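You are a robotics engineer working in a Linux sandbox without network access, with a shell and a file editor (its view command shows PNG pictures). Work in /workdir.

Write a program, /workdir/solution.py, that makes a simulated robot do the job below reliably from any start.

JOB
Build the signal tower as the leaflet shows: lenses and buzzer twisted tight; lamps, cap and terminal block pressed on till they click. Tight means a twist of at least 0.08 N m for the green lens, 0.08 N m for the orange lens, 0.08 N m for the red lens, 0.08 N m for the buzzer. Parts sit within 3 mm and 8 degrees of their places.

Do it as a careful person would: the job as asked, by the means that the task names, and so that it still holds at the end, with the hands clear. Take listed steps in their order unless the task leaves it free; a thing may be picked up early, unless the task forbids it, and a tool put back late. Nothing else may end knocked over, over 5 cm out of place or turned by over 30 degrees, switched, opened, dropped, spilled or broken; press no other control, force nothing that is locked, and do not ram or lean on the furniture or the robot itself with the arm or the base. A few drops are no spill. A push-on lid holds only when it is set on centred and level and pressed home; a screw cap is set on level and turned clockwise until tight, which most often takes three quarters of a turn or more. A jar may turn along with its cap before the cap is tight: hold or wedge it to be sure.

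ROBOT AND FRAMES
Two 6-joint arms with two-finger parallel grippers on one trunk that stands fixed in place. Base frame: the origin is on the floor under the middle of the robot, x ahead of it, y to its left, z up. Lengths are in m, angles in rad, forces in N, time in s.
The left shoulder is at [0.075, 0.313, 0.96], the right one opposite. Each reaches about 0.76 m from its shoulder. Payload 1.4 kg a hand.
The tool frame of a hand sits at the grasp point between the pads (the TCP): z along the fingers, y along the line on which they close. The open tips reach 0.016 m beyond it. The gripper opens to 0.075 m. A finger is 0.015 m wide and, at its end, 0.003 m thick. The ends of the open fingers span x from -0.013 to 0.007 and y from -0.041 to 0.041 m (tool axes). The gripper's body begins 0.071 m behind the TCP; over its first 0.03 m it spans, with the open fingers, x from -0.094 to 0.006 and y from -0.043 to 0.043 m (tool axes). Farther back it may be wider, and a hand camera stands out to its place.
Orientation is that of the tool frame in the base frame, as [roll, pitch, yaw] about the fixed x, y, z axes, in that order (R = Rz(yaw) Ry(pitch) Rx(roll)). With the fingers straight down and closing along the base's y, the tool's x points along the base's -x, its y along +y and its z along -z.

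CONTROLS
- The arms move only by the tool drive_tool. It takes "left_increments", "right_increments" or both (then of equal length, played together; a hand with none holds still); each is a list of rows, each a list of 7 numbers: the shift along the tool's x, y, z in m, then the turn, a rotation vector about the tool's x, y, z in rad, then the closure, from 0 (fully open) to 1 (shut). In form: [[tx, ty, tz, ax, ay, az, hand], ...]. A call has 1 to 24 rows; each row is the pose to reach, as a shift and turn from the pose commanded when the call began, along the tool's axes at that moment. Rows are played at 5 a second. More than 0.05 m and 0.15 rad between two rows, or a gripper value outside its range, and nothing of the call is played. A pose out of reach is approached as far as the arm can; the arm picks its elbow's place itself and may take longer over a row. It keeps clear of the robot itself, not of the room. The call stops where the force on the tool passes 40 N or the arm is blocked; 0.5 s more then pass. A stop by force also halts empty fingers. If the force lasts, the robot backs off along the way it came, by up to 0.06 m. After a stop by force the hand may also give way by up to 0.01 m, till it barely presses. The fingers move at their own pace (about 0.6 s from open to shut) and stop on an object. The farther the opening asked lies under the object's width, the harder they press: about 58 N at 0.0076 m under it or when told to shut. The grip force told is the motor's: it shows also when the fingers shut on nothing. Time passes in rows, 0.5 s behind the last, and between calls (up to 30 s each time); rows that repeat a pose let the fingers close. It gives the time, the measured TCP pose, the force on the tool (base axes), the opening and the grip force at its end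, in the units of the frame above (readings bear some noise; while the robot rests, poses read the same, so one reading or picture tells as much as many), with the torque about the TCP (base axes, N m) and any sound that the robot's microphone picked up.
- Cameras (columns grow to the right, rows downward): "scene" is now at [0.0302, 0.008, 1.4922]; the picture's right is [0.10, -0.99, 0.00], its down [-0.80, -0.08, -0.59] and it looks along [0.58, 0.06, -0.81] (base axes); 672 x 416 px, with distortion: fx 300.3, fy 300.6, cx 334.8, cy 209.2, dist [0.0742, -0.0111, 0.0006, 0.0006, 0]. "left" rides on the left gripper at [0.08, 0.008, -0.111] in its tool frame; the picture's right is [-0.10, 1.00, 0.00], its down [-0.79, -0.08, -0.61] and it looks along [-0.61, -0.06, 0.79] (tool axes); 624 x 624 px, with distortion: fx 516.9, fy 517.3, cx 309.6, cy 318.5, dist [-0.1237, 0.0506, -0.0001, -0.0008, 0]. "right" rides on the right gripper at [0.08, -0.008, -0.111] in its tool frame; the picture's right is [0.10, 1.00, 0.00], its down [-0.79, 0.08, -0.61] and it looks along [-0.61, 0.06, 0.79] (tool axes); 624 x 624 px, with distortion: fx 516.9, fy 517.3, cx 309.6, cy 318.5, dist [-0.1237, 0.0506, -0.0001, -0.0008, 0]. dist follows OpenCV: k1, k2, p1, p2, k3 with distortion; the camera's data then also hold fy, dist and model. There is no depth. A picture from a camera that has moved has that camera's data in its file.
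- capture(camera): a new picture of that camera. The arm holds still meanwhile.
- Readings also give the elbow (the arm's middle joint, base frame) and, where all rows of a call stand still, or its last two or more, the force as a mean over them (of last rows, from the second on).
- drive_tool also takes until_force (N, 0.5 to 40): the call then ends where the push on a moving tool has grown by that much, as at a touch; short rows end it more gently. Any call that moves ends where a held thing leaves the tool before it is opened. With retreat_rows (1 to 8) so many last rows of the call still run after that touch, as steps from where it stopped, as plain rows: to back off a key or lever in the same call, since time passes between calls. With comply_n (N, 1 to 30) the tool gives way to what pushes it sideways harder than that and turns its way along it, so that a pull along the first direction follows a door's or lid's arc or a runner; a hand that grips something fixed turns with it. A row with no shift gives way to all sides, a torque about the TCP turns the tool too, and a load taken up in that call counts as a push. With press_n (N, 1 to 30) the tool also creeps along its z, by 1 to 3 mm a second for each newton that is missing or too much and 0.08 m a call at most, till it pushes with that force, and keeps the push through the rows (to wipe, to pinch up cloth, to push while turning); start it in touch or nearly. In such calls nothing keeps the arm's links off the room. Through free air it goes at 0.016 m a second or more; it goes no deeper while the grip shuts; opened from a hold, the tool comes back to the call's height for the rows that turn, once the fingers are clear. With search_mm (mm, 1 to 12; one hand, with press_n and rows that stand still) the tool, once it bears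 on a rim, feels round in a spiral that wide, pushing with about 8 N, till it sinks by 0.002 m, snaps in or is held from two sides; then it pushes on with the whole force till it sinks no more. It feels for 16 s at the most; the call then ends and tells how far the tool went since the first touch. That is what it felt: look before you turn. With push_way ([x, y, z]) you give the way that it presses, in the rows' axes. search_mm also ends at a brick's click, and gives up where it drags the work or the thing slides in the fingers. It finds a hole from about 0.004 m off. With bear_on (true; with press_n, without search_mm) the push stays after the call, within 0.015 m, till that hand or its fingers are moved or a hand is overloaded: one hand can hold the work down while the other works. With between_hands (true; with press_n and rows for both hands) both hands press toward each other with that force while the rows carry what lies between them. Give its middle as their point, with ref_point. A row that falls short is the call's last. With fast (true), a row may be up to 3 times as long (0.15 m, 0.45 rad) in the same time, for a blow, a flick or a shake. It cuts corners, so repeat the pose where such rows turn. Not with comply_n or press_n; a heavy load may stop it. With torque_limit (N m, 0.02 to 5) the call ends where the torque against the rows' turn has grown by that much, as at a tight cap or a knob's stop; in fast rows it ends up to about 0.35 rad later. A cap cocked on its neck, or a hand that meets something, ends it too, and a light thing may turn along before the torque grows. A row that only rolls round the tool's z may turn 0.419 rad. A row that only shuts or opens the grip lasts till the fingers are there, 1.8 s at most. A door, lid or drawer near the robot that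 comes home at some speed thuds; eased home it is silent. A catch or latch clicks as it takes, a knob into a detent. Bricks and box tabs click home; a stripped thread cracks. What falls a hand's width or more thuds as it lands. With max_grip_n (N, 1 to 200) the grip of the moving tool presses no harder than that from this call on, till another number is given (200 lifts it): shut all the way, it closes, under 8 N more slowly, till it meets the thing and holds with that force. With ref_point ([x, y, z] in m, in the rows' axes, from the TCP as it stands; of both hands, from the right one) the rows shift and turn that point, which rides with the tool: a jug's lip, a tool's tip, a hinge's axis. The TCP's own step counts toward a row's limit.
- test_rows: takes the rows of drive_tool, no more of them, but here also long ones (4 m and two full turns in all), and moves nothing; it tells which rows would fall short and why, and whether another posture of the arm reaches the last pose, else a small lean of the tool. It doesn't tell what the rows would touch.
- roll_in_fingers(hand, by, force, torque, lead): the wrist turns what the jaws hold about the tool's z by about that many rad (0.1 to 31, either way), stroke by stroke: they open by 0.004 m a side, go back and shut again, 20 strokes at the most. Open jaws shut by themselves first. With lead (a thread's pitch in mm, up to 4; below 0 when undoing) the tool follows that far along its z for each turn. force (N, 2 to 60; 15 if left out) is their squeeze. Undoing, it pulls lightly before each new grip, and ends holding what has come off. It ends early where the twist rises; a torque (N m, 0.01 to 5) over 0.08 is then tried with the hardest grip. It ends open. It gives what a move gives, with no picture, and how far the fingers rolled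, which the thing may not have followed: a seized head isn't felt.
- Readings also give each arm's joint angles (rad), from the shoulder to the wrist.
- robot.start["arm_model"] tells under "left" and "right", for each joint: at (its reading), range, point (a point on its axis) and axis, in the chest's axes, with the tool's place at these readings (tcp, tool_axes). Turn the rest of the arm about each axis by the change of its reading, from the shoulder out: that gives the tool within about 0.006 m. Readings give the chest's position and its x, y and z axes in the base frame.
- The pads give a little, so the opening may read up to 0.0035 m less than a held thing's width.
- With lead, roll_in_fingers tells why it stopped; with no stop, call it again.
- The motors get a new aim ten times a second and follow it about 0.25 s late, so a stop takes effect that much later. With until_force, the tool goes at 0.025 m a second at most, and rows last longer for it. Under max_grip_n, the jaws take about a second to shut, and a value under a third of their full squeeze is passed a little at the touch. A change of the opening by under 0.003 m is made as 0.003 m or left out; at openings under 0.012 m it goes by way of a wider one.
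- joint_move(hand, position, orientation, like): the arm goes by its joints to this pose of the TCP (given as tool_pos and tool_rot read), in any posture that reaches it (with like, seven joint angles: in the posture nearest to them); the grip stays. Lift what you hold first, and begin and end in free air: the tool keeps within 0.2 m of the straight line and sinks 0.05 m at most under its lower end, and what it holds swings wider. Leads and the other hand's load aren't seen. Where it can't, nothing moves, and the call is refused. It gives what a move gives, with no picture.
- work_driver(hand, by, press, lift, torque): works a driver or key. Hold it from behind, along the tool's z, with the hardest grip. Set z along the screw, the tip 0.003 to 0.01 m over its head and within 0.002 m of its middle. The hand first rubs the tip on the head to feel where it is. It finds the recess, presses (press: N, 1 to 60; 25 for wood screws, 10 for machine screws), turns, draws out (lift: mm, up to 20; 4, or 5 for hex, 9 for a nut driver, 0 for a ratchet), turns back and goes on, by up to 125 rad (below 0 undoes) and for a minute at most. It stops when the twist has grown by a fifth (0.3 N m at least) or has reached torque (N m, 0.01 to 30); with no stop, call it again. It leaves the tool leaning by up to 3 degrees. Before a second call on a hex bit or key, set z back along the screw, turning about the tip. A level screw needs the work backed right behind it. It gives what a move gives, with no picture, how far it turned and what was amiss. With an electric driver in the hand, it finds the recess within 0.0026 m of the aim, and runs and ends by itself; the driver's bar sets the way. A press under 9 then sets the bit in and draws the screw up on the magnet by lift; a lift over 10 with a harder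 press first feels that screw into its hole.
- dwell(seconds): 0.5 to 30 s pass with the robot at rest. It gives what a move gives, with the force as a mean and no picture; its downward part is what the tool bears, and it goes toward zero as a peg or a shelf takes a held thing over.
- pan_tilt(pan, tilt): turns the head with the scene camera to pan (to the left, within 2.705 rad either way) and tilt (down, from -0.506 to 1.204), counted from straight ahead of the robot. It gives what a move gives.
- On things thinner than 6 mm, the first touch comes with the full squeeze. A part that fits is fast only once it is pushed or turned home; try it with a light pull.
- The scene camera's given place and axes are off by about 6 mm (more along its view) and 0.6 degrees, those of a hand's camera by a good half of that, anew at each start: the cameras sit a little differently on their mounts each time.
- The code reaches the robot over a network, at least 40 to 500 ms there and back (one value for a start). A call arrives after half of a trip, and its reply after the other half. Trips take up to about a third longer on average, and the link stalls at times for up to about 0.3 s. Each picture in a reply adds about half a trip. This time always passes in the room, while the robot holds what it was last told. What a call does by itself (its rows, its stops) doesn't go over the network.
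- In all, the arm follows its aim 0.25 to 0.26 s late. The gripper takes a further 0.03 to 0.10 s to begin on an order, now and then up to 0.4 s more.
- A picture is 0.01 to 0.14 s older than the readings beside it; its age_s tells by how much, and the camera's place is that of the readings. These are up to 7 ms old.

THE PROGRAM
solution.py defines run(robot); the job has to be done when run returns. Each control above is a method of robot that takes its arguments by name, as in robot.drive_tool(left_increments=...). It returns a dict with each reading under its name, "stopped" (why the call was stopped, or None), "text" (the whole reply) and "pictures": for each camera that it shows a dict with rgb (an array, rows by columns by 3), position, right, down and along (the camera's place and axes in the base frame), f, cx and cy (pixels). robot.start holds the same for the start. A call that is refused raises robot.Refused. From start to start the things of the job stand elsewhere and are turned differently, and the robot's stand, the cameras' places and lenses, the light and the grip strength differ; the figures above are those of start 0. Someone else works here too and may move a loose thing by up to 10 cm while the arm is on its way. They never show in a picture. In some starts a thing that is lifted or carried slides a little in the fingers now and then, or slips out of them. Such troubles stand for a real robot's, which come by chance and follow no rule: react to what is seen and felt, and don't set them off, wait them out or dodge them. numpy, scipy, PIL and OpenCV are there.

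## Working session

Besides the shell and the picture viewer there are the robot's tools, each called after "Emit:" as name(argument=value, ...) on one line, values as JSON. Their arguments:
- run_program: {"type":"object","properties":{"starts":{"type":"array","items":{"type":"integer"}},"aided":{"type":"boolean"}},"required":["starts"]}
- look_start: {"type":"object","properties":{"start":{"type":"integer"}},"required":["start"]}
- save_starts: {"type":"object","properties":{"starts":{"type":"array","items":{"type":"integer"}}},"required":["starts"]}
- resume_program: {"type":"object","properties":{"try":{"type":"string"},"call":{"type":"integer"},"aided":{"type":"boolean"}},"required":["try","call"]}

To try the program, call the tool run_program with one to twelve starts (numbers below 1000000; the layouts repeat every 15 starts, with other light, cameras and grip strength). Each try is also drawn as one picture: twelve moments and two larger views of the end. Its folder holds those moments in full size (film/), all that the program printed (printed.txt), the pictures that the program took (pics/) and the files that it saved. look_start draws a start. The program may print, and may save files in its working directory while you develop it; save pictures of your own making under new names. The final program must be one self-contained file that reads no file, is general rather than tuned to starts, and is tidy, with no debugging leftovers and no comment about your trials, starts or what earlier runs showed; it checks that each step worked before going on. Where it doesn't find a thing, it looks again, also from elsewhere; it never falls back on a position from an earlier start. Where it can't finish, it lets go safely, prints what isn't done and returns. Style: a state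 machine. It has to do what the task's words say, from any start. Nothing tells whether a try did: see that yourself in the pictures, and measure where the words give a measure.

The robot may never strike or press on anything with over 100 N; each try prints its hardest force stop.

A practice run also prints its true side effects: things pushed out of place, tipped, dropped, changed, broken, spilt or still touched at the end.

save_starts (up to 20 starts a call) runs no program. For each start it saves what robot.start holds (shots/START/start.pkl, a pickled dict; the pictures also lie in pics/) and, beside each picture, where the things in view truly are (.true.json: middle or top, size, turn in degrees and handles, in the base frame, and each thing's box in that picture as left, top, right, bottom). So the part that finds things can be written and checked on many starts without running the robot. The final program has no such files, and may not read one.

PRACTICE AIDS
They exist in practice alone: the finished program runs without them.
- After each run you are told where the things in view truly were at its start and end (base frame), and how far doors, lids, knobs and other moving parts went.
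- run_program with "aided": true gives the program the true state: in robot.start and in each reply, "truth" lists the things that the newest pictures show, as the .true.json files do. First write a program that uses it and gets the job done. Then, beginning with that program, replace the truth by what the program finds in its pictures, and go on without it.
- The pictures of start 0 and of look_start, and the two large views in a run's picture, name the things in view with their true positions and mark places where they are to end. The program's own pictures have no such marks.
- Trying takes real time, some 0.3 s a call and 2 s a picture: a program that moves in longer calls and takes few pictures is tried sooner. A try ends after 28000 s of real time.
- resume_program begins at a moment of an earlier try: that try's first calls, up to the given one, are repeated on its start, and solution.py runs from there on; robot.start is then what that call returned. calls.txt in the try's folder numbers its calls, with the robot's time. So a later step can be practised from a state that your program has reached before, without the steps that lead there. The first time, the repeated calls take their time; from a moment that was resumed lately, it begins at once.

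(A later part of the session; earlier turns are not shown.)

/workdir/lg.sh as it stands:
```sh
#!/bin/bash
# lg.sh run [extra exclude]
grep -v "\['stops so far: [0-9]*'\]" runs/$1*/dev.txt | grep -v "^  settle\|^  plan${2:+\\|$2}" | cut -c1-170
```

Emit:
run_program(starts=[60,63,71,62])

```text
start 60: the program ran to its end; ended at 1166 s after 568 calls; force stops 0; side effects: none; picture: runs/025_start60/film.png
truly, at the start (base frame, m): tower foot middle [0.528, 0.088, 0.765], turned 159.0 degrees; joint ring middle [0.44, -0.107, 0.769], turned -76.0 degrees; joint ring middle [0.483, -0.278, 0.769], turned -76.0 degrees; joint ring middle [0.517, -0.088, 0.769], turned -76.0 degrees; joint ring middle [0.561, -0.258, 0.769], turned -76.0 degrees; green lamp middle [0.474, 0.488, 0.774], turned -84.0 degrees; green lens middle [0.657, 0.33, 0.781], turned -84.0 degrees; orange lamp middle [0.492, 0.313, 0.774], turned -84.0 degrees; orange lens middle [0.563, 0.409, 0.781], turned -84.0 degrees; red lamp middle [0.483, 0.4, 0.774], turned -84.0 degrees; red lens middle [0.638, 0.505, 0.781], turned -84.0 degrees; buzzer middle [0.6, -0.067, 0.776], turned -76.0 degrees; tower cap middle [0.643, -0.238, 0.767], turned -76.0 degrees; terminal block middle [0.461, -0.192, 0.765], turned -76.0 degrees; tower fittings board middle [0.539, -0.173, 0.753], turned -76.0 degrees; tower parts board middle [0.563, 0.409, 0.75], turned -84.0 degrees
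truly, at the end (base frame, m): tower foot middle [0.495, 0.103, 0.765], turned 161.0 degrees; joint ring middle [0.495, 0.104, 0.82], turned -60.0 degrees; joint ring middle [0.495, 0.103, 0.894], turned -47.0 degrees; joint ring middle [0.495, 0.103, 0.782], turned -51.0 degrees; joint ring middle [0.495, 0.104, 0.857], turned -48.0 degrees; green lens middle [0.495, 0.103, 0.807], turned 66.0 degrees; orange lens middle [0.495, 0.103, 0.844], turned 59.0 degrees; red lamp middle [0.495, 0.103, 0.879], turned -122.0 degrees; red lens middle [0.495, 0.103, 0.881], turned 52.0 degrees; buzzer middle [0.495, 0.103, 0.913], turned 123.0 degrees; tower cap middle [0.495, 0.103, 0.93], turned -39.0 degrees; terminal block middle [0.457, 0.152, 0.768], turned -18.0 degrees; tower parts board middle [0.563, 0.409, 0.75], turned -84.0 degrees; tower fittings board middle [0.539, -0.173, 0.753], turned -76.0 degrees
terminal block: a pose is out of reach
terminal block: the left arm stopped: stopped in row 6 (left hand): the held thing left the tool; the commanded pose is now the measured one
The tower is built.

start 63: the program ran to its end; ended at 330 s after 100 calls; force stops 1, the hardest at 40 N; side effects: none; picture: runs/025_start63/film.png
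truly, at the start (base frame, m): tower foot middle [0.555, 0.013, 0.765], turned -5.0 degrees; joint ring middle [0.363, -0.243, 0.769], turned -66.0 degrees; joint ring middle [0.433, -0.404, 0.769], turned -66.0 degrees; joint ring middle [0.436, -0.211, 0.769], turned -66.0 degrees; joint ring middle [0.506, -0.373, 0.769], turned -66.0 degrees; green lamp middle [0.463, 0.366, 0.774], turned -85.0 degrees; green lens middle [0.641, 0.204, 0.781], turned -85.0 degrees; orange lamp middle [0.477, 0.19, 0.774], turned -85.0 degrees; orange lens middle [0.549, 0.285, 0.781], turned -85.0 degrees; red lamp middle [0.47, 0.278, 0.774], turned -85.0 degrees; red lens middle [0.627, 0.379, 0.781], turned -85.0 degrees; buzzer middle [0.514, -0.177, 0.776], turned -66.0 degrees; tower cap middle [0.584, -0.338, 0.767], turned -66.0 degrees; terminal block middle [0.398, -0.324, 0.765], turned -66.0 degrees; tower fittings board middle [0.471, -0.292, 0.753], turned -66.0 degrees; tower parts board middle [0.549, 0.285, 0.75], turned -85.0 degrees
truly, at the end (base frame, m): tower foot middle [0.503, 0.222, 0.785], turned 23.0 degrees; joint ring middle [0.363, -0.243, 0.769], turned -66.0 degrees; joint ring middle [0.433, -0.404, 0.769], turned -66.0 degrees; joint ring middle [0.436, -0.211, 0.769], turned -66.0 degrees; joint ring middle [0.506, -0.373, 0.769], turned -66.0 degrees; green lamp middle [0.461, 0.409, 0.773], turned 173.0 degrees; green lens middle [0.666, 0.2, 0.781], turned -63.0 degrees; orange lamp middle [0.465, 0.35, 0.773], turned 34.0 degrees; orange lens middle [0.374, 0.596, 0.768], turned 168.0 degrees; red lamp middle [0.33, 0.611, 0.751], turned -90.0 degrees; red lens middle [0.629, 0.386, 0.781], turned -84.0 degrees; buzzer middle [0.514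, -0.177, 0.776], turned -66.0 degrees; tower cap middle [0.584, -0.338, 0.767], turned -66.0 degrees; terminal block middle [0.398, -0.324, 0.765], turned -66.0 degrees; tower fittings board middle [0.471, -0.292, 0.753], turned -66.0 degrees; tower parts board middle [0.55, 0.297, 0.75], turned -85.0 degrees
terminal block: a pose is out of reach
terminal block: it isn't where it was
terminal block: no arm reaches both it and its place
terminal block: a pose is out of reach
terminal block: no arm reaches both it and its place
terminal block: the tower isn't where it was
terminal block: no arm reaches both it and its place
terminal block: the tower isn't where it was
Not done: terminal block, joint ring, green lamp, green lens, joint ring, orange lamp, orange lens, joint ring, red lamp, red lens, joint ring, buzzer, cap

start 71: the program ran to its end; ended at 363 s after 137 calls; force stops 1, the hardest at 40 N; side effects: tower lamp orange on the floor; picture: runs/025_start71/film.png
truly, at the start (base frame, m): tower foot middle [0.57, 0.077, 0.765], turned -40.0 degrees; joint ring middle [0.375, -0.14, 0.769], turned -85.0 degrees; joint ring middle [0.391, -0.315, 0.769], turned -85.0 degrees; joint ring middle [0.455, -0.133, 0.769], turned -85.0 degrees; joint ring middle [0.471, -0.308, 0.769], turned -85.0 degrees; green lamp middle [0.457, 0.472, 0.774], turned -86.0 degrees; green lens middle [0.634, 0.309, 0.781], turned -86.0 degrees; orange lamp middle [0.47, 0.297, 0.774], turned -86.0 degrees; orange lens middle [0.543, 0.39, 0.781], turned -86.0 degrees; red lamp middle [0.463, 0.385, 0.774], turned -86.0 degrees; red lens middle [0.621, 0.484, 0.781], turned -86.0 degrees; buzzer middle [0.539, -0.125, 0.776], turned -85.0 degrees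; tower cap middle [0.555, -0.3, 0.767], turned -85.0 degrees; terminal block middle [0.383, -0.228, 0.765], turned -85.0 degrees; tower fittings board middle [0.463, -0.22, 0.753], turned -85.0 degrees; tower parts board middle [0.543, 0.39, 0.75], turned -86.0 degrees
truly, at the end (base frame, m): tower foot middle [0.498, 0.327, 0.785], turned -16.0 degrees; joint ring middle [0.375, -0.14, 0.769], turned -85.0 degrees; joint ring middle [0.391, -0.315, 0.769], turned -85.0 degrees; joint ring middle [0.455, -0.133, 0.769], turned -85.0 degrees; joint ring middle [0.471, -0.308, 0.769], turned -85.0 degrees; green lamp middle [0.457, 0.476, 0.774], turned -90.0 degrees; green lens middle [0.635, 0.312, 0.781], turned -87.0 degrees; orange lens middle [0.546, 0.428, 0.781], turned -104.0 degrees; red lamp middle [0.53, 0.52, 0.773], turned 26.0 degrees; red lens middle [0.622, 0.488, 0.781], turned -86.0 degrees; buzzer middle [0.539, -0.125, 0.776], turned -85.0 degrees; tower cap middle [0.555, -0.3, 0.767], turned -85.0 degrees; terminal block middle [0.383, -0.227, 0.765], turned -84.0 degrees; tower fittings board middle [0.463, -0.22, 0.753], turned -85.0 degrees; tower parts board middle [0.543, 0.394, 0.75], turned -86.0 degrees
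terminal block: a pose is out of reach
terminal block: the foot isn't to be seen
terminal block: it isn't where it was
terminal block: the tower isn't where it was
terminal block: the tower isn't where it was
terminal block: the tower isn't where it was
terminal block: the tower isn't where it was
terminal block: the tower isn't where it was
Not done: terminal block, joint ring, green lamp, green lens, joint ring, orange lamp, orange lens, joint ring, red lamp, red lens, joint ring, buzzer, cap

start 62: the program ran to its end; ended at 1334 s after 584 calls; force stops 0; side effects: none; picture: runs/025_start62/film.png
truly, at the start (base frame, m): tower foot middle [0.506, 0.043, 0.765], turned -104.0 degrees; joint ring middle [0.382, -0.191, 0.769], turned -74.0 degrees; joint ring middle [0.429, -0.36, 0.769], turned -74.0 degrees; joint ring middle [0.46, -0.169, 0.769], turned -74.0 degrees; joint ring middle [0.506, -0.339, 0.769], turned -74.0 degrees; green lamp middle [0.382, 0.385, 0.774], turned -91.0 degrees; green lens middle [0.545, 0.206, 0.781], turned -91.0 degrees; orange lamp middle [0.38, 0.209, 0.774], turned -91.0 degrees; orange lens middle [0.461, 0.295, 0.781], turned -91.0 degrees; red lamp middle [0.381, 0.297, 0.774], turned -91.0 degrees; red lens middle [0.547, 0.382, 0.781], turned -91.0 degrees; buzzer middle [0.541, -0.146, 0.776], turned -74.0 degrees; tower cap middle [0.588, -0.316, 0.767], turned -74.0 degrees; terminal block middle [0.406, -0.275, 0.765], turned -74.0 degrees; tower parts board middle [0.461, 0.295, 0.75], turned -91.0 degrees; tower fittings board middle [0.483, -0.254, 0.753], turned -74.0 degrees
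truly, at the end (base frame, m): tower foot middle [0.515, 0.04, 0.765], turned -105.0 degrees; joint ring middle [0.514, 0.039, 0.82], turned -57.0 degrees; joint ring middle [0.514, 0.04, 0.894], turned -55.0 degrees; joint ring middle [0.514, 0.039, 0.782], turned -58.0 degrees; joint ring middle [0.514, 0.04, 0.857], turned -54.0 degrees; green lens middle [0.515, 0.04, 0.807], turned 67.0 degrees; orange lens middle [0.515, 0.04, 0.844], turned 57.0 degrees; red lamp middle [0.515, 0.04, 0.879], turned -121.0 degrees; red lens middle [0.515, 0.04, 0.881], turned 49.0 degrees; buzzer middle [0.515, 0.04, 0.913], turned 123.0 degrees; tower cap middle [0.515, 0.04, 0.93], turned -37.0 degrees; terminal block middle [0.469, -0.002, 0.768], turned -105.0 degrees; tower fittings board middle [0.483, -0.254, 0.753], turned -74.0 degrees; tower parts board middle [0.461, 0.295, 0.75], turned -91.0 degrees
The tower is built.
```

```bash
cd /workdir; ./lg.sh 025_start60 | sed -n 15,60p; echo ======; ./lg.sh 025_start62 | grep -A14 "## draw_back"; ./lg.sh 025_start62 | grep -B3 -A3 XX
```

```text
  fit 9 see_tower [-0.1 0.2 0.0|0.0 0.1 0.0] sup 0.95 sc 0.72 n 419 0.6s
## draw_back 0 terminal block call 30 foot [537.0 83.6]
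  fit 10 see_tower [-0.5 -1.0 -0.2|-0.0 -0.0 0.0] sup 0.97 sc 0.75 n 367 1.1s
  fit 11 see_tower [0.1 0.1 0.0|-0.1 -0.0 -0.0] sup 0.96 sc 0.72 n 415 0.6s
  XX draw_back 0 terminal block Setback('a pose is out of reach')
## recover 0 terminal block call 41 foot [536.7 83.0]
  !! 42 drive_tool ['stopped in row 6 (left hand): the held thing left the tool; the commanded pose is now the ']
  XX recover 0 terminal block Setback('the left arm stopped: stopped in row 6 (left hand): the held thing left the tool; the commanded pose is now the measured 
## recover 0 terminal block call 42 foot [536.7 83.0]
## survey 0 terminal block call 44 foot [536.7 83.0]
  scene pic 14
## choose 0 terminal block call 46 foot [509.6 95.9]
## approach 0 terminal block call 46 foot [509.6 95.9]
  fit 12 see_part [-7.8 -1.1 0.6|-0.9 -0.3 -77.9] sup 0.99 sc 0.82 n 133 3.7s
  fit 13 see_part [4.2 -3.7 2.5|-0.4 0.5 2.7] sup 0.82 sc 0.63 n 139 0.5s
## take 0 terminal block call 54 foot [509.6 95.9]
  fit 14 see_part [-1.2 -1.2 0.2|-0.3 0.2 -0.1] sup 0.94 sc 0.59 n 166 0.4s
    take [-1.3 -341.2 16.0|0.2 0.8 -58.0] F [0.1, -0.3, -0.7] Tz -0.03 w 0.013 57.5
## bring 0 terminal block call 62 foot [509.6 95.9]
  fit 15 see_held [-0.8 -0.2 0.1|1.2 0.4 -2.3] sup 0.85 sc 0.60 n 142 0.3s
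  fit 16 see_held [-0.9 -0.3 0.1|1.5 0.3 -2.4] sup 0.82 sc 0.59 n 148 0.4s
  fit 17 see_tower [-5.1 2.5 -0.6|0.2 0.1 -0.0] sup 0.90 sc 0.74 n 308 1.0s
## line_up 0 terminal block call 66 foot [508.3 96.7]
  fit 18 see_held [-0.7 0.2 0.1|-0.4 0.2 -0.3] sup 0.87 sc 0.52 n 159 0.4s
  fit 19 see_held [1.2 -0.5 -3.2|2.7 9.4 -0.5] sup 0.81 sc 0.56 n 147 0.5s
  fit 20 see_tower [0.9 0.6 -0.9|-0.3 0.2 0.0] sup 0.91 sc 0.73 n 170 0.5s
  fit 21 see_held [-0.1 -0.1 -0.0|0.6 0.0 -0.1] sup 0.85 sc 0.51 n 152 0.4s
  fit 22 see_held [3.8 -1.0 -3.6|2.7 9.3 -0.0] sup 0.87 sc 0.57 n 149 0.4s
  fit 23 see_tower [0.0 -0.2 -0.0|-0.4 0.2 -0.0] sup 0.92 sc 0.73 n 172 0.5s
    line_up [0.0 -0.3 10.4|0.7 0.2 -0.2] F [-1.3, 1.1, -0.5] Tz 0.01 w 0.013 58.3
## seat 0 terminal block call 73 foot [508.2 97.0]
    slide True 3 [-0.3 0.0 8.0]
    slide False 2 [-3.5 -0.2 6.2]
    slide False 0 [-3.5 -0.2 6.2]
    seat [-3.4 0.9 6.2|-0.2 0.2 0.0] F [1.2, -0.1, 1.1] Tz -0.01 w 0.013 57.7
## press 0 terminal block call 80 foot [508.2 97.0]
  !! 81 drive_tool ['heard: snap'] tool [455.0 146.9 789.6] w 0.013
    push 19 True [-2.2 1.1 0.8|0.1 0.6 0.2] F [0.0, -0.6, 4.8] Tz 0.15 w 0.013 57.9
    press [-2.2 1.1 0.8|0.1 0.6 0.2] F [0.0, -0.6, 4.8] Tz 0.15 w 0.013 57.9
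## release 0 terminal block call 81 foot [508.2 97.0]
## check 0 terminal block call 84 foot [508.2 97.0]
  fit 24 check [-1.5 0.8 1.4|-1.3 0.8 -0.1] sup 0.92 sc 0.70 n 159 0.5s
## choose 1 joint ring call 85 foot [508.2 97.0]
## approach 1 joint ring call 85 foot [508.2 97.0]
  fit 25 see_part [-2.7 3.4 -0.3|-0.2 0.3 -0.0] sup 0.82 sc 0.65 n 335 0.8s
  fit 26 approach [0.1 -0.3 -0.1|-0.1 -0.4 -76.4] sup 0.82 sc 0.59 n 174 1.6s
======
## draw_back 0 terminal block call 30 foot [515.1 43.1]
  fit 10 see_tower [0.1 1.6 0.0|-0.0 0.0 -0.0] sup 0.92 sc 0.66 n 366 1.2s
  fit 11 see_tower [0.0 -0.6 -0.0|-0.1 -0.2 -0.0] sup 0.94 sc 0.64 n 409 0.6s
   drag [-56.0 -1.8 -2.8|3.5 10.9 -0.9] [-11.1, -0.7, 1.1] 0.0564
   drag [0.1 -0.7 2.3|-0.2 -0.5 0.1] [-3.9, 2.2, 0.3] 0.075
## recover 0 terminal block call 47 foot [515.0 43.9]
## survey 0 terminal block call 49 foot [515.0 43.9]
  scene pic 14
## choose 0 terminal block call 51 foot [530.0 40.4]
## approach 0 terminal block call 51 foot [530.0 40.4]
  fit 12 see_part [-10.2 0.1 -1.4|-1.5 -0.3 -75.1] sup 1.00 sc 0.71 n 120 3.5s
  fit 13 see_part [-0.5 0.2 0.5|-0.5 0.6 0.9] sup 0.99 sc 0.71 n 120 0.5s
## take 0 terminal block call 56 foot [530.0 40.4]
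  fit 14 see_part [-0.1 -0.1 -0.2|-0.3 -0.0 0.1] sup 0.99 sc 0.58 n 129 0.4s
    take [-73.6 -271.5 19.5|0.0 0.4 26.8] F [0.4, -0.6, -1.6] Tz 0.02 w 0.033 59.2
```

```bash
cd /workdir && wc -l src/*.py && cat src/g_build.py
```

```text
   77 src/a_head.py
  142 src/b_shape.py
  260 src/c_see.py
  105 src/c_survey.py
   46 src/d_chain.py
  264 src/e_arm.py
  102 src/f_steps.py
  564 src/g_build.py
 1560 total


# ---------------------------------------------------------------- the job

class Builder:
    """The state machine: each state is a method that returns the next one."""
    STROKE = 0.4        # how far the hand swings to either side in a twist
    THREAD = 3.7        # how far a part is turned at the least
    TIGHT = 0.18        # the twist, in N m, that counts as tight with the joints' friction in it
    ATTEMPTS = 7        # at seating one part
    PATIENCE = 8        # setbacks allowed in one step
    GAZES = ((0.1, 1.0), (0.1, 0.94), (0.22, 1.06), (-0.02, 1.06))      # the head's pan and tilt

    def __init__(self, robot):
        self.robot = robot
        self.arms = [Arm(robot, "left"), Arm(robot, "right")]
        self.untaught = list(self.arms)
        self.steps = leaflet()
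        self.done = 0                           # how many steps are finished
        self.setbacks = 0                       # in the present step
        self.tries = 0                          # at seating the present part
        self.foot = upright(UP * FOOT.top)      # pose of the top of its post
        self.stand = None                       # where the foot was first seen
        self.too_far = False                    # whether the last setback was for lack of reach
        self.waiting = {}                       # kind -> likely poses, best first
        self.misses = []                        # (name, position) where a thing was sought in vain
        self.part = None                        # pose of the present part where it waits
        self.plan = None
        self.held = None                        # the part's pose in the tool's frame
        self.seated = False                     # whether the part has been set on its seat
        self.loose = None                       # its pose, if it was let go there short of home
        self.turned = 0.0                       # how far it has been twisted there
        self.fast = False                       # whether it has clicked or is tight

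    def run(self):
        state = self.start
        while state:
            try:
                state = state()
            except (Setback, self.robot.Refused) as reason:
                print(f"{self.step.kind.name}: {reason}")
                self.setbacks += 1
                self.too_far = isinstance(reason, OutOfReach)
                state = (self.recover if self.setbacks < self.PATIENCE else
                         self.give_up if self.setbacks < self.PATIENCE + 3 else None)
        missing = [step.kind.name for step in self.steps[self.done:]]
        print("Not done: " + ", ".join(missing) if missing else "The tower is built.")

    @property
    def step(self):
        return self.steps[min(self.done, len(self.steps) - 1)]

    @property
    def arm(self):
        return self.plan.arm

    def needed(self, kind):
        return sum(step.kind is kind for step in self.steps[self.done:])

    # -- the tower so far

    def tower(self, count=None):
        """The shape of the tower after so many steps, and the pose of its top."""
        parts = [(FOOT, FOOT.top)] + [(s.kind, s.top) for s in self.steps[1:self.done if count is None else count]]
        top = max(height for _, height in parts)
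        shape = sum((kind.shape.shifted(UP * (height - top)) for kind, height in parts), Shape())
        return shape, upright([*self.foot[:2, 3], top], yaw_of(self.foot))

    def home(self):
        """The pose where the present part belongs."""
        seat = self.foot @ pose(HEADER_AT) if self.step.kind is TERMINAL else self.foot
        return upright([*seat[:2, 3], self.step.top], yaw_of(self.foot))

    def see_tower(self, arm, view, shift=0.004, tilt=0.03):
        shape, guess = self.tower()
        fit = locate(view, shape, guess, shift, tilt)
        if fit.support < 0.55:
            self.misses.append((FOOT.name, self.foot[:3, 3].copy()))
            raise Setback("the tower isn't where it was")
        if self.step.kind is TERMINAL and self.held is not None:
            turns = [fit.place @ upright((0, 0, 0), angle) for angle in np.arange(-5, 6) * 1.5 * shift]
            fit = max((refine(view, shape + PLATE, place, place, [0.002] * 3 + [0.02] * 3) for place in turns),
                      key=lambda fit: fit.score)
        place = arm.learn(fit.place, guess[2, 3])
        self.foot = upright([*place[:2, 3], FOOT.top], yaw_of(place))

    def spot_tower(self, survey):
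        shape, top = self.tower()
        shown = next((s for s in reversed(self.steps[1:self.done]) if s.kind is not JOINT), None)
        height = top[2, 3]
        spots = ((*FOOT.spots[1][:2], (height - FOOT.top) / MM + 30), shown.kind.spots[0]) if shown else FOOT.spots
        near = survey.distance_to(self.foot[:3, 3]) < (np.inf if self.stand is None else 0.15)
        found = survey.spot(replace(FOOT, shape=shape, top=height, spots=spots), near, on_board=False)
        if not found:
            raise Setback("the foot isn't to be seen")
        self.foot[:2, 3] = found[0][1][:2, 3]
        if self.stand is None:
            self.stand = self.foot[:3, 3].copy()
        if self.done == 0:
            away = survey.distance_to(self.foot[:3, 3])
            for _, header in survey.spot(SOCKET, (away > 0.045) & (away < 0.08), on_board=False)[:1]:
                bearing = np.arctan2(*(header - self.foot)[1::-1, 3]) - np.arctan2(*HEADER_AT[1::-1])
                self.foot = upright(self.foot[:3, 3], bearing)

    # -- keeping clear

    def obstacles(self):
        """The other waiting parts, and the tower, each as a list of (top's middle, radius)."""
        parts = [(place[:3, 3], kind.width / 2) for kind, places in self.waiting.items()
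                 for place in places[:self.needed(kind)] if place is not self.part]
        top = self.tower()[1][:3, 3]
        return parts, [(top, 0.0235), (top - UP * 0.011, 0.028)]

    def safe_height(self):
        return max(self.tower(self.done + self.seated)[1][2, 3], 0.803) + (0.045 if self.held is None else 0.06)

    def go_over(self, arm, goal):
        """Takes the hand to the goal over all that stands."""
        for other in self.arms:
            if other is not arm:
                self.withdraw(other)
        arm.travel(*(nudged(place, UP * max(self.safe_height() - place[2, 3], 0)) for place in (arm.tool, goal)), goal)

    def withdraw(self, arm):
        if not arm.parked:
            arm.travel(nudged(arm.tool, UP * max(self.safe_height() - arm.tool[2, 3], 0.005)))
            arm.park()

    # -- planning a step

    def can_put(self, arm, tool, margins):
        step, (parts, tower) = self.step, self.obstacles()
        opening = step.width_for(tool, self.home()) + step.release
        return (carry(tool, FINGERTIP)[2] > SOCKET.top + 0.0015
                and hand_is_clear(tool, opening, parts if step.kind.round else parts + tower, margins[1])
                and arm.reaches_over(tool, step.clears + 0.015, margins[0]))

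    def can_take(self, arm, tool, margins):
        step, (parts, tower) = self.step, self.obstacles()
        return (hand_is_clear(tool, step.width_for(tool, self.part) + 0.024, parts + tower, margins[1])
                and arm.reaches_over(tool, step.tips + 0.01, margins[0]))

    def plans(self, arm, margins, known_yaw):
        """The arm's ways of holding the part that work both where it is and at its home, with their costs."""
        step, part, home = self.step, self.part, self.home()
        from_part, from_home = arm.chain.bearing(part[:3, 3]), arm.chain.bearing(home[:3, 3])
        groups = [(from_part + SWINGS, from_home + SWINGS, 0.0)]
        if known_yaw and step.kind is TERMINAL:
            groups = [(headings(part, [side], from_part), headings(home, [side], from_home), penalty)
                      for side, penalty in ((np.pi / 2, 0.0), (0, 0.15))]
        elif known_yaw:
            groups = [(headings(part, (np.pi / 2, 0, 0.3, -0.3, 0.6, -0.6), from_part), from_home + SWINGS, 0.0)]
        for takes, puts, penalty in groups:
            for pitch in PITCHES:
                put = first(h for h in puts if self.can_put(arm, step.grasp(home, h, pitch), margins))
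                take = None if put is None else first(
                    h for h in takes if self.can_take(arm, step.grasp(part, h, pitch), margins))
                if take is not None:
                    swing = abs(take - from_part) + abs(put - from_home) + abs(from_part)
                    yield pitch + penalty + 0.2 * swing, Plan(arm, pitch, take, put)
                    break

    def make_plan(self, known_yaw):
        for margins in MARGINS:
            plans = [plan for arm in self.arms for plan in self.plans(arm, margins, known_yaw)]
            if plans:
                return min(plans, key=lambda item: item[0])[1]
        raise OutOfReach("no arm reaches both it and its place")

    def find_put(self):
        """Chooses the heading at the tower for the part as it is held; tells whether there is one."""
        bearing = self.arm.chain.bearing(self.home()[:3, 3])
        choices = bearing + SWINGS if self.step.kind.round else self.plan.put + np.array([0, np.pi])
        for margins, self.plan.put in itertools.product((*MARGINS, (-0.004, -0.002)), choices):
            if self.can_put(self.arm, self.tool_for(0), margins):
                return True
        return False

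    def part_grasp(self):
        return self.step.grasp(self.part, self.plan.take, self.plan.pitch)

    def tool_for(self, height):
        """The tool's pose that holds the part upright at this height over its home."""
        home = self.home()
        goal = nudged(home, UP * height) @ inverse(self.held)
        swing = wrap(self.plan.put - heading_of(goal))
        return swung(goal, home[:3, 3], swing if self.step.kind.round else np.pi * round(swing / np.pi))

    def height(self):
        """How far the held part is above its home."""
        return (self.arm.tool @ self.held)[2, 3] - self.step.top

    # -- seeing the part

    def see_part(self, view, shift, tilt, spin=0.0):
        kind, arm = self.step.kind, self.arm
        fit = locate(view.only(kind.colour), kind.shape, self.part, shift, tilt, spin)
        doubt = 8 * max(arm.height_doubt(arm.tool) - 0.0015, 0) + 0.004 * max(self.setbacks - 1, 0)
        level = kind.level_near(fit.place[2, 3], doubt)
        if fit.support < 0.55 or abs(fit.place[2, 3] - level) > 0.01 + doubt:
            raise Setback("it isn't where it was")
        self.part[:] = fit.place
        if tilt_between(fit.place[:3, 2], UP) < 0.08 or kind.width < 0.05:
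            place = arm.learn(fit.place, level, 0.01 if kind.width > 0.05 else 0.03)
            self.part[:] = upright(place[:3, 3], yaw_of(place))
        view.covers.append((kind.shape, fit.place))
        return fit.place

    def see_held(self, view, shift=0.003, tilt=0.04):
        kind, tool = self.step.kind, self.arm.tool
        shape, part = kind.shape + TONGUE if kind is TERMINAL else kind.shape, view.only(kind.colour)
        fits = [locate(part, shape, tool @ self.held, *reach, 0.0 if kind.round else 0.04)
                for reach in ((shift, tilt), (0.016, 0.3))]
        fits = [fit for fit in fits if abs(carry(inverse(tool), fit.place[:3, 3])[1]) < 0.003]
        fit = max(fits, key=lambda fit: fit.merit * (1.15 if fit is fits[0] else 1), default=None)
        if fit is None or fit.support < 0.45:
            raise Setback("it doesn't show in the fingers")
        self.held = inverse(tool) @ fit.place
        view.covers.append((shape, fit.place))

    # -- states

    def start(self):
        for arm in self.arms:
            arm.park()
            arm.set_opening(arm.WIDEST)
        return self.survey

    def survey(self):
        """Finds the tower and the parts that wait, from the head."""
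        pan, tilt = self.GAZES[self.setbacks % len(self.GAZES)]
        self.robot.pan_tilt(pan=pan, tilt=tilt)
        survey = Survey(self.robot.capture(camera="scene")["pictures"]["scene"], self.misses)
        self.spot_tower(survey)
        if self.held is not None:
            return self.bring
        survey.rule_out(*self.tower())
        survey.rule_out(HEADER + BLOCK.shifted(UP * 0.018), self.foot @ pose(HEADER_AT))
        free = ramp(survey.distance_to(self.foot[:3, 3]), 0.04, 0.1)
        self.waiting = {}
        for kind in (*LENSES.values(), *LAMPS.values(), TERMINAL, LID, SOUNDER, JOINT):
            if self.needed(kind):
                self.waiting[kind] = [place for _, place in survey.spot(kind, free)]
                for place in self.waiting[kind][:self.needed(kind)]:
                    survey.rule_out(kind.shape, place)
                    free *= survey.distance_to(place[:3, 3]) > 0.03
        if self.too_far and np.linalg.norm(self.stand - self.foot[:3, 3]) > 0.02:
            return self.draw_back
        return self.calibrate if self.untaught else self.choose

    def calibrate(self):
        """Each arm looks at the foot from several sides, and so learns its own errors."""
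        arm = self.untaught[0]
        arm.expect(self.foot[:3, 3], 0.008 if arm is self.arms[0] else 0.003)
        bearing = arm.chain.bearing(self.foot[:3, 3])
        mounted = False
        for swing, rise, shift, tilt in ((0, 0.055, 0.04, 0.17), (0.45, 0.025, 0.03, 0.12),
                                         (-0.45, 0.025, 0.03, 0.12), (0, 0.02, 0.015, 0.06)):
            arm.travel(backed(grasp_pose(self.foot[:3, 3], 0, bearing + swing, 0.5), rise, 0.8 * rise))
            mounted = mounted or arm.find_fingers()
            self.see_tower(arm, arm.look(), shift, tilt)
        self.withdraw(self.untaught.pop(0))
        return self.calibrate if self.untaught else self.choose

    def draw_back(self):
        """Draws a tower that has been moved out of reach back to where it stood."""
        self.too_far = False
        top = max([FOOT.top] + [step.top for step in self.steps[:self.done] if step.way == "twist"])
        posts = [*itertools.chain(*self.obstacles()), (carry(self.foot, HEADER_AT + UP * 0.018), 0.019)]
        rise = self.tower()[1][2, 3] - top + 0.05

        def hold():
            return grasp_pose(np.r_[self.foot[:2, 3], top], 0.026, arm.chain.bearing(self.foot[:3, 3]) + swing, pitch)

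        for pitch, swing, arm in itertools.product(PITCHES, SWINGS, self.arms):
            if hand_is_clear(hold(), 0.072, posts, 0.002) and arm.reaches_over(hold(), rise, 0.01):
                break
        else:
            raise Setback("no arm reaches the tower")
        arm.expect(self.foot[:3, 3], 0.01)
        arm.set_opening(arm.WIDEST)
        for spare, shift in ((0.02, 0.03), (0.0, 0.006)):
            self.go_over(arm, backed(hold(), rise + spare, 0.015 + spare))
            self.see_tower(arm, arm.look(), shift, 0.06)
        arm.travel(backed(hold(), rise - 0.015))
        arm.settle(hold(), 1.5 * MM, 2 * MM)
        arm.grip(20)
        arm.move(*np.linspace(hold(), nudged(hold(), self.stand - self.foot[:3, 3]), 5), force=3 * UP, pace=0.3)
        arm.relax()
        arm.set_opening(arm.WIDEST)
        arm.move(backed(arm.tool, rise), pace=0.5)
        return self.recover

    def choose(self):
        """Chooses the part, the arm and the way of holding it for the present step."""
        kind = self.step.kind
        places = sorted(self.waiting[kind][:self.needed(kind)], key=lambda place: np.linalg.norm((place - self.foot)[:2, 3]))
        if not places:
            raise Setback("it isn't to be seen")
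        for self.part in places[:-1]:
            with suppress(Setback):
                self.plan = self.make_plan(known_yaw=False)
                return self.approach
        self.part = places[-1]
        self.plan = self.make_plan(known_yaw=False)
        return self.approach

    def approach(self):
        """Finds the part with the hand's camera, if need be from farther off and from another side."""
        step, arm, spot = self.step, self.arm, self.part[:3, 3].copy()
        arm.expect(spot, 0.01)
        self.misses.append((step.kind.name, spot))
        spare = step.tips + 3 * arm.height_doubt(self.part_grasp())
        for swing, rise, shift, tilt in ((0.0, 0.027, 0.035, 0.08), (0.25, 0.052, 0.045, 0.25)):
            self.go_over(arm, swung(backed(self.part_grasp(), spare + rise, 0.008 + rise), spot, swing))
            view = arm.look()
            with suppress(Setback):
                place = self.see_part(view, shift, tilt, 0.0 if step.kind.round else np.pi / 2)
                break
        else:
            raise Setback("it isn't where it was")
        self.misses.pop()
        if step.kind is JOINT:
            rails = locate(view, RAILS, place, 0.004, 0.02, np.pi / 2)
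            self.part[:] = self.part @ upright((0, 0, 0), yaw_of(rails.place) - yaw_of(self.part))
        if step.kind in (JOINT, TERMINAL) or np.linalg.norm(self.part[:3, 3] - spot) > 0.015:
            self.plan = self.make_plan(known_yaw=step.kind in (JOINT, TERMINAL))
            self.arm.expect(self.part[:3, 3], 0.003)
            self.go_over(self.arm, backed(self.part_grasp(), step.tips + 0.02, 0.02))
            self.see_part(self.arm.look(), 0.015, 0.05, 0.0 if step.kind.round else 0.1)
        return self.take

    def take(self):
        """Grips the part and lifts it."""
        step, arm = self.step, self.arm
        arm.set_opening(step.width_for(self.part_grasp(), self.part) + 0.024)
        arm.travel(backed(self.part_grasp(), step.tips + 0.006))
        self.see_part(arm.look(), 0.005, 0.03, 0.0 if step.kind.round else 0.05)
        arm.settle(self.part_grasp(), 1.0 * MM, 1.0 * MM)
        self.take_hold(self.part)
        arm.move(backed(arm.tool, 0.025), pace=0.5)
        return self.bring

    def take_hold(self, place):
        self.arm.grip(self.step.grip)
        self.held = inverse(self.arm.tool) @ place
        if not self.holds():
            raise Setback("the fingers didn't shut on it")

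    def holds(self):
        """Whether the fingers stand as far apart as the part is wide."""
        return abs(self.arm.opening + 0.001 - self.step.width_for(np.eye(4), self.held)) < 0.003

    def bring(self):
        """Carries the part over its place."""
        step, arm = self.step, self.arm
        if not self.find_put():
            return self.put_back
        self.go_over(arm, self.tool_for(step.clears + 0.018))
        arm.expect(self.foot[:3, 3], 0.004)
        view = arm.look()
        self.see_held(view)
        self.see_tower(arm, view, 0.02, 0.05)
        if not self.find_put():
            return self.put_back
        arm.settle(self.tool_for(step.clears + 0.006), 1.5 * MM, 3 * MM)
        return self.line_up

    def line_up(self):
        """Holds the part just over its seat, till the picture shows them in line."""
        step, arm = self.step, self.arm
        for _ in range(5):
            arm.settle(self.tool_for(step.meets + 0.003))
            view = arm.look()
            self.see_held(view)
            self.see_tower(arm, view)
            miss = difference(self.tool_for(step.meets) @ self.held, arm.tool @ self.held)
            if np.hypot(*miss[:2]) < 0.8 * MM and np.linalg.norm(miss[3:]) < 0.025:
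                break
        return self.seat

    def seat(self):
        """Lowers the part into its seat and feels whether it goes in."""
        step, arm = self.step, self.arm
        self.seated = True
        arm.move(self.tool_for(step.meets - 0.004), pace=0.3, least=5)
        arm.move(self.tool_for(self.height() - 0.002), force=-3 * UP, least=4)
        if self.height() > step.meets - 0.003 and not self.feel_for_seat():
            return self.back_off
        if step.way == "press":
            return self.press
        if self.height() > step.meets - 0.002:
            return self.back_off
        return self.twist if step.way == "twist" else self.release

    def feel_for_seat(self):
        """Slides the part to the middle, and if need be to either side; tells whether it may be in."""
        arm, middle = self.arm, self.tool_for(self.height())
        floor = middle[2, 3] - 1.3 * MM
        if np.linalg.norm((middle - arm.tool)[:2, 3]) > 1.2 * MM:
            arm.slide(middle, floor)
        if self.step.kind.round and self.tries < 2:
            return True
        way = turn(UP * (self.plan.put + (0, 0, np.pi / 2, 0.5, -0.5)[self.tries % 5]))[:, 0]
        slid = [arm.slide(nudged(middle, way * reach), floor) for reach in (-0.007, 0.006)]
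        return not all(slid) or arm.tool[2, 3] < floor

    def press(self):
        self.fast = self.arm.push(self.tool_for(0.002), min(19 + 5 * self.tries, 32))
        return self.release if self.fast else self.back_off

    def back_off(self):
        """Pulls lightly on a part that didn't seem to go in."""
        step, arm = self.step, self.arm
        arm.relax()
        arm.move(self.tool_for(step.meets + 0.008), pace=0.5, least=5)
        view = arm.look()
        self.see_held(view)
        self.see_tower(arm, view)
        if step.way != "lay" and self.height() < 0.003:
            self.fast = step.way == "press"
            return self.release if self.fast else self.twist
        self.seated, self.turned = False, 0.0
        return self.try_again(self.bring)

    def try_again(self, state):
        self.tries, self.fast = self.tries + 1, False
        print(f"{self.step.kind.name}: it isn't home")
        return state if self.tries < self.ATTEMPTS else self.give_up

    def twist(self):
        """Turns the part clockwise, stroke by stroke, with a grip so light that it slides once it is tight."""
        arm, home = self.arm, self.home()
        centre, middle = home[:3, 3], self.step.grasp(home, self.plan.put, self.plan.pitch)
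        widest = next((angle for angle in self.STROKE * np.array([1, 0.75, 0.5]) if all(
            arm.can_reach(swung(middle, centre, end), 0.5) for end in (angle, -angle))), 0.3 * self.STROKE)
        self.held = inverse(middle) @ home
        stroke, grip, firm = 0.0, 8, 0
        while self.turned < 4 * np.pi:
            running = self.turned + 2 * widest < self.THREAD - 0.2
            before, stroke = stroke, widest if running else min(widest, 0.17)
            arm.set_opening(0.072)
            arm.move(*(swung(middle, centre, angle) for angle in np.linspace(-before, stroke, 7)))
            if np.linalg.norm(difference(swung(middle, centre, stroke), arm.tool)[:2]) > 0.003:
                arm.settle(swung(middle, centre, stroke), 2 * MM, 4 * MM, tries=2)
            arm.grip(grip if running else grip + 2)
            arm.move(*(swung(middle, centre, angle) for angle in np.linspace(stroke, -stroke, 7)),
                     force=-3 * UP * running, pace=0.7, least=7)
            self.turned += 2 * stroke
            firm = firm + 1 if arm.twist > self.TIGHT else 0
            arm.relax()
            if self.turned > self.THREAD and firm >= 2:
                self.fast = True
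                return self.release
            if self.turned > self.THREAD and not firm:
                grip = min(grip + 1.5, 15)
        self.turned = 0.0
        raise Setback("it doesn't get tight")

    def release(self):
        self.let_go()
        return self.check

    def let_go(self):
        arm = self.arm
        arm.relax()
        arm.set_opening(arm.opening + self.step.release)
        self.held = None
        arm.move(backed(arm.tool, self.step.tips + 0.004), backed(arm.tool, self.step.tips + 0.015, 0.015), pace=0.5)

    def check(self):
        """Looks whether the part sits where it belongs."""
        step, view, home = self.step, self.arm.look(), self.home()
        if step.kind is JOINT:
            shape, top = self.tower(self.done + 1)
            offset = locate(view, shape, top, 0.006, 0.04).place @ inverse(top)
            view.covers.append((self.tower()[0], offset @ self.tower()[1]))
            home = offset @ home
            fit = refine(view, RING, home, home, [0.001] * 3 + [0.02] * 3)
        else:
            if step.kind is TERMINAL:
                view.covers.append((POST, self.foot))
            fit = locate(view.only(step.kind.colour), step.kind.shape, home, 0.008, 0.05, 0.0 if step.kind.round else 0.05)
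        miss = difference(fit.place, home)
        sits = fit.support > 0.6 and abs(miss[2]) < 0.003 and np.hypot(*miss[3:5]) < 0.1
        if sits and (self.fast or step.way == "lay"):
            self.waiting[step.kind] = [place for place in self.waiting[step.kind] if place is not self.part]
            self.done += 1
            self.setbacks, self.tries, self.turned, self.seated, self.fast, self.misses = 0, 0, 0.0, False, False, []
            return self.choose if self.done < len(self.steps) else self.finish
        if not sits:
            fit = locate(view.only(step.kind.colour), step.kind.shape, nudged(home, UP * 0.005), 0.012, 0.35)
        if fit.support < 0.5:
            self.seated, self.fast, self.turned = False, False, 0.0
            raise Setback("it has come off the tower")
        self.loose = fit.place
        hangs = step.kind is JOINT and np.linalg.norm((fit.place - home)[:2, 3]) < 0.006
        return self.try_again(self.tamp if hangs else self.regrip)

    def tamp(self):
        """Pushes down a ring that hangs on the neck, with a fingertip at either side."""
        arm, touch = self.arm, grasp_pose(self.home()[:3, 3], 0, self.plan.put, self.plan.pitch)
        arm.set_opening(0.051)
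        arm.settle(backed(touch, 0.018))
        arm.move(touch, force=-2 * UP, pace=0.3, least=8)
        self.let_go()
        return self.check

    def regrip(self):
        """Takes hold again of a part that lies on its seat but isn't home."""
        step, arm = self.step, self.arm
        place = upright(self.loose[:3, 3], yaw_of(self.home()))
        grasp = step.grasp(place, self.plan.put, self.plan.pitch)
        arm.set_opening(step.width_for(grasp, place) + step.release)
        arm.settle(backed(grasp, step.tips + 0.004))
        arm.settle(grasp, 1.0 * MM, 1.5 * MM, tries=2)
        self.take_hold(place)
        return self.twist if step.way == "twist" and self.height() < 0.0035 else self.back_off

    def finish(self):
        for arm in self.arms:
            self.withdraw(arm)

    def put_back(self):
        """Sets the held part down where it was taken."""
        self.set_down()
        raise OutOfReach("its place is out of reach as it is held")

    def set_down(self):
        arm = self.arm
        goal = self.part @ inverse(self.held)
        swing = wrap(self.plan.take - heading_of(goal))
        goal = swung(goal, self.part[:3, 3], swing if self.step.kind.round else 0.0)
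        if not arm.can_reach(goal, 0.35):
            goal = arm.eased(goal)
        self.go_over(arm, backed(goal, 0.02))
        arm.settle(backed(goal, 0.011))
        arm.move(goal, force=-2 * UP, pace=0.3, least=5)
        self.seated = False
        self.let_go()

    def recover(self):
        """Sorts out where the part is after a setback, and looks anew."""
        if self.held is not None and not self.holds():
            self.held = None
            self.arm.set_opening(Arm.WIDEST)
        if self.seated:
            return self.release if self.held is None or self.fast else self.back_off
        if self.held is None:
            self.finish()
        else:
            self.go_over(self.arm, self.arm.aside(self.safe_height()))
        return self.survey

    def give_up(self):
        if self.held is not None and self.seated:
            self.let_go()
        elif self.held is not None:
            self.set_down()
        return self.finish


def run(robot):
    Builder(robot).run()
```

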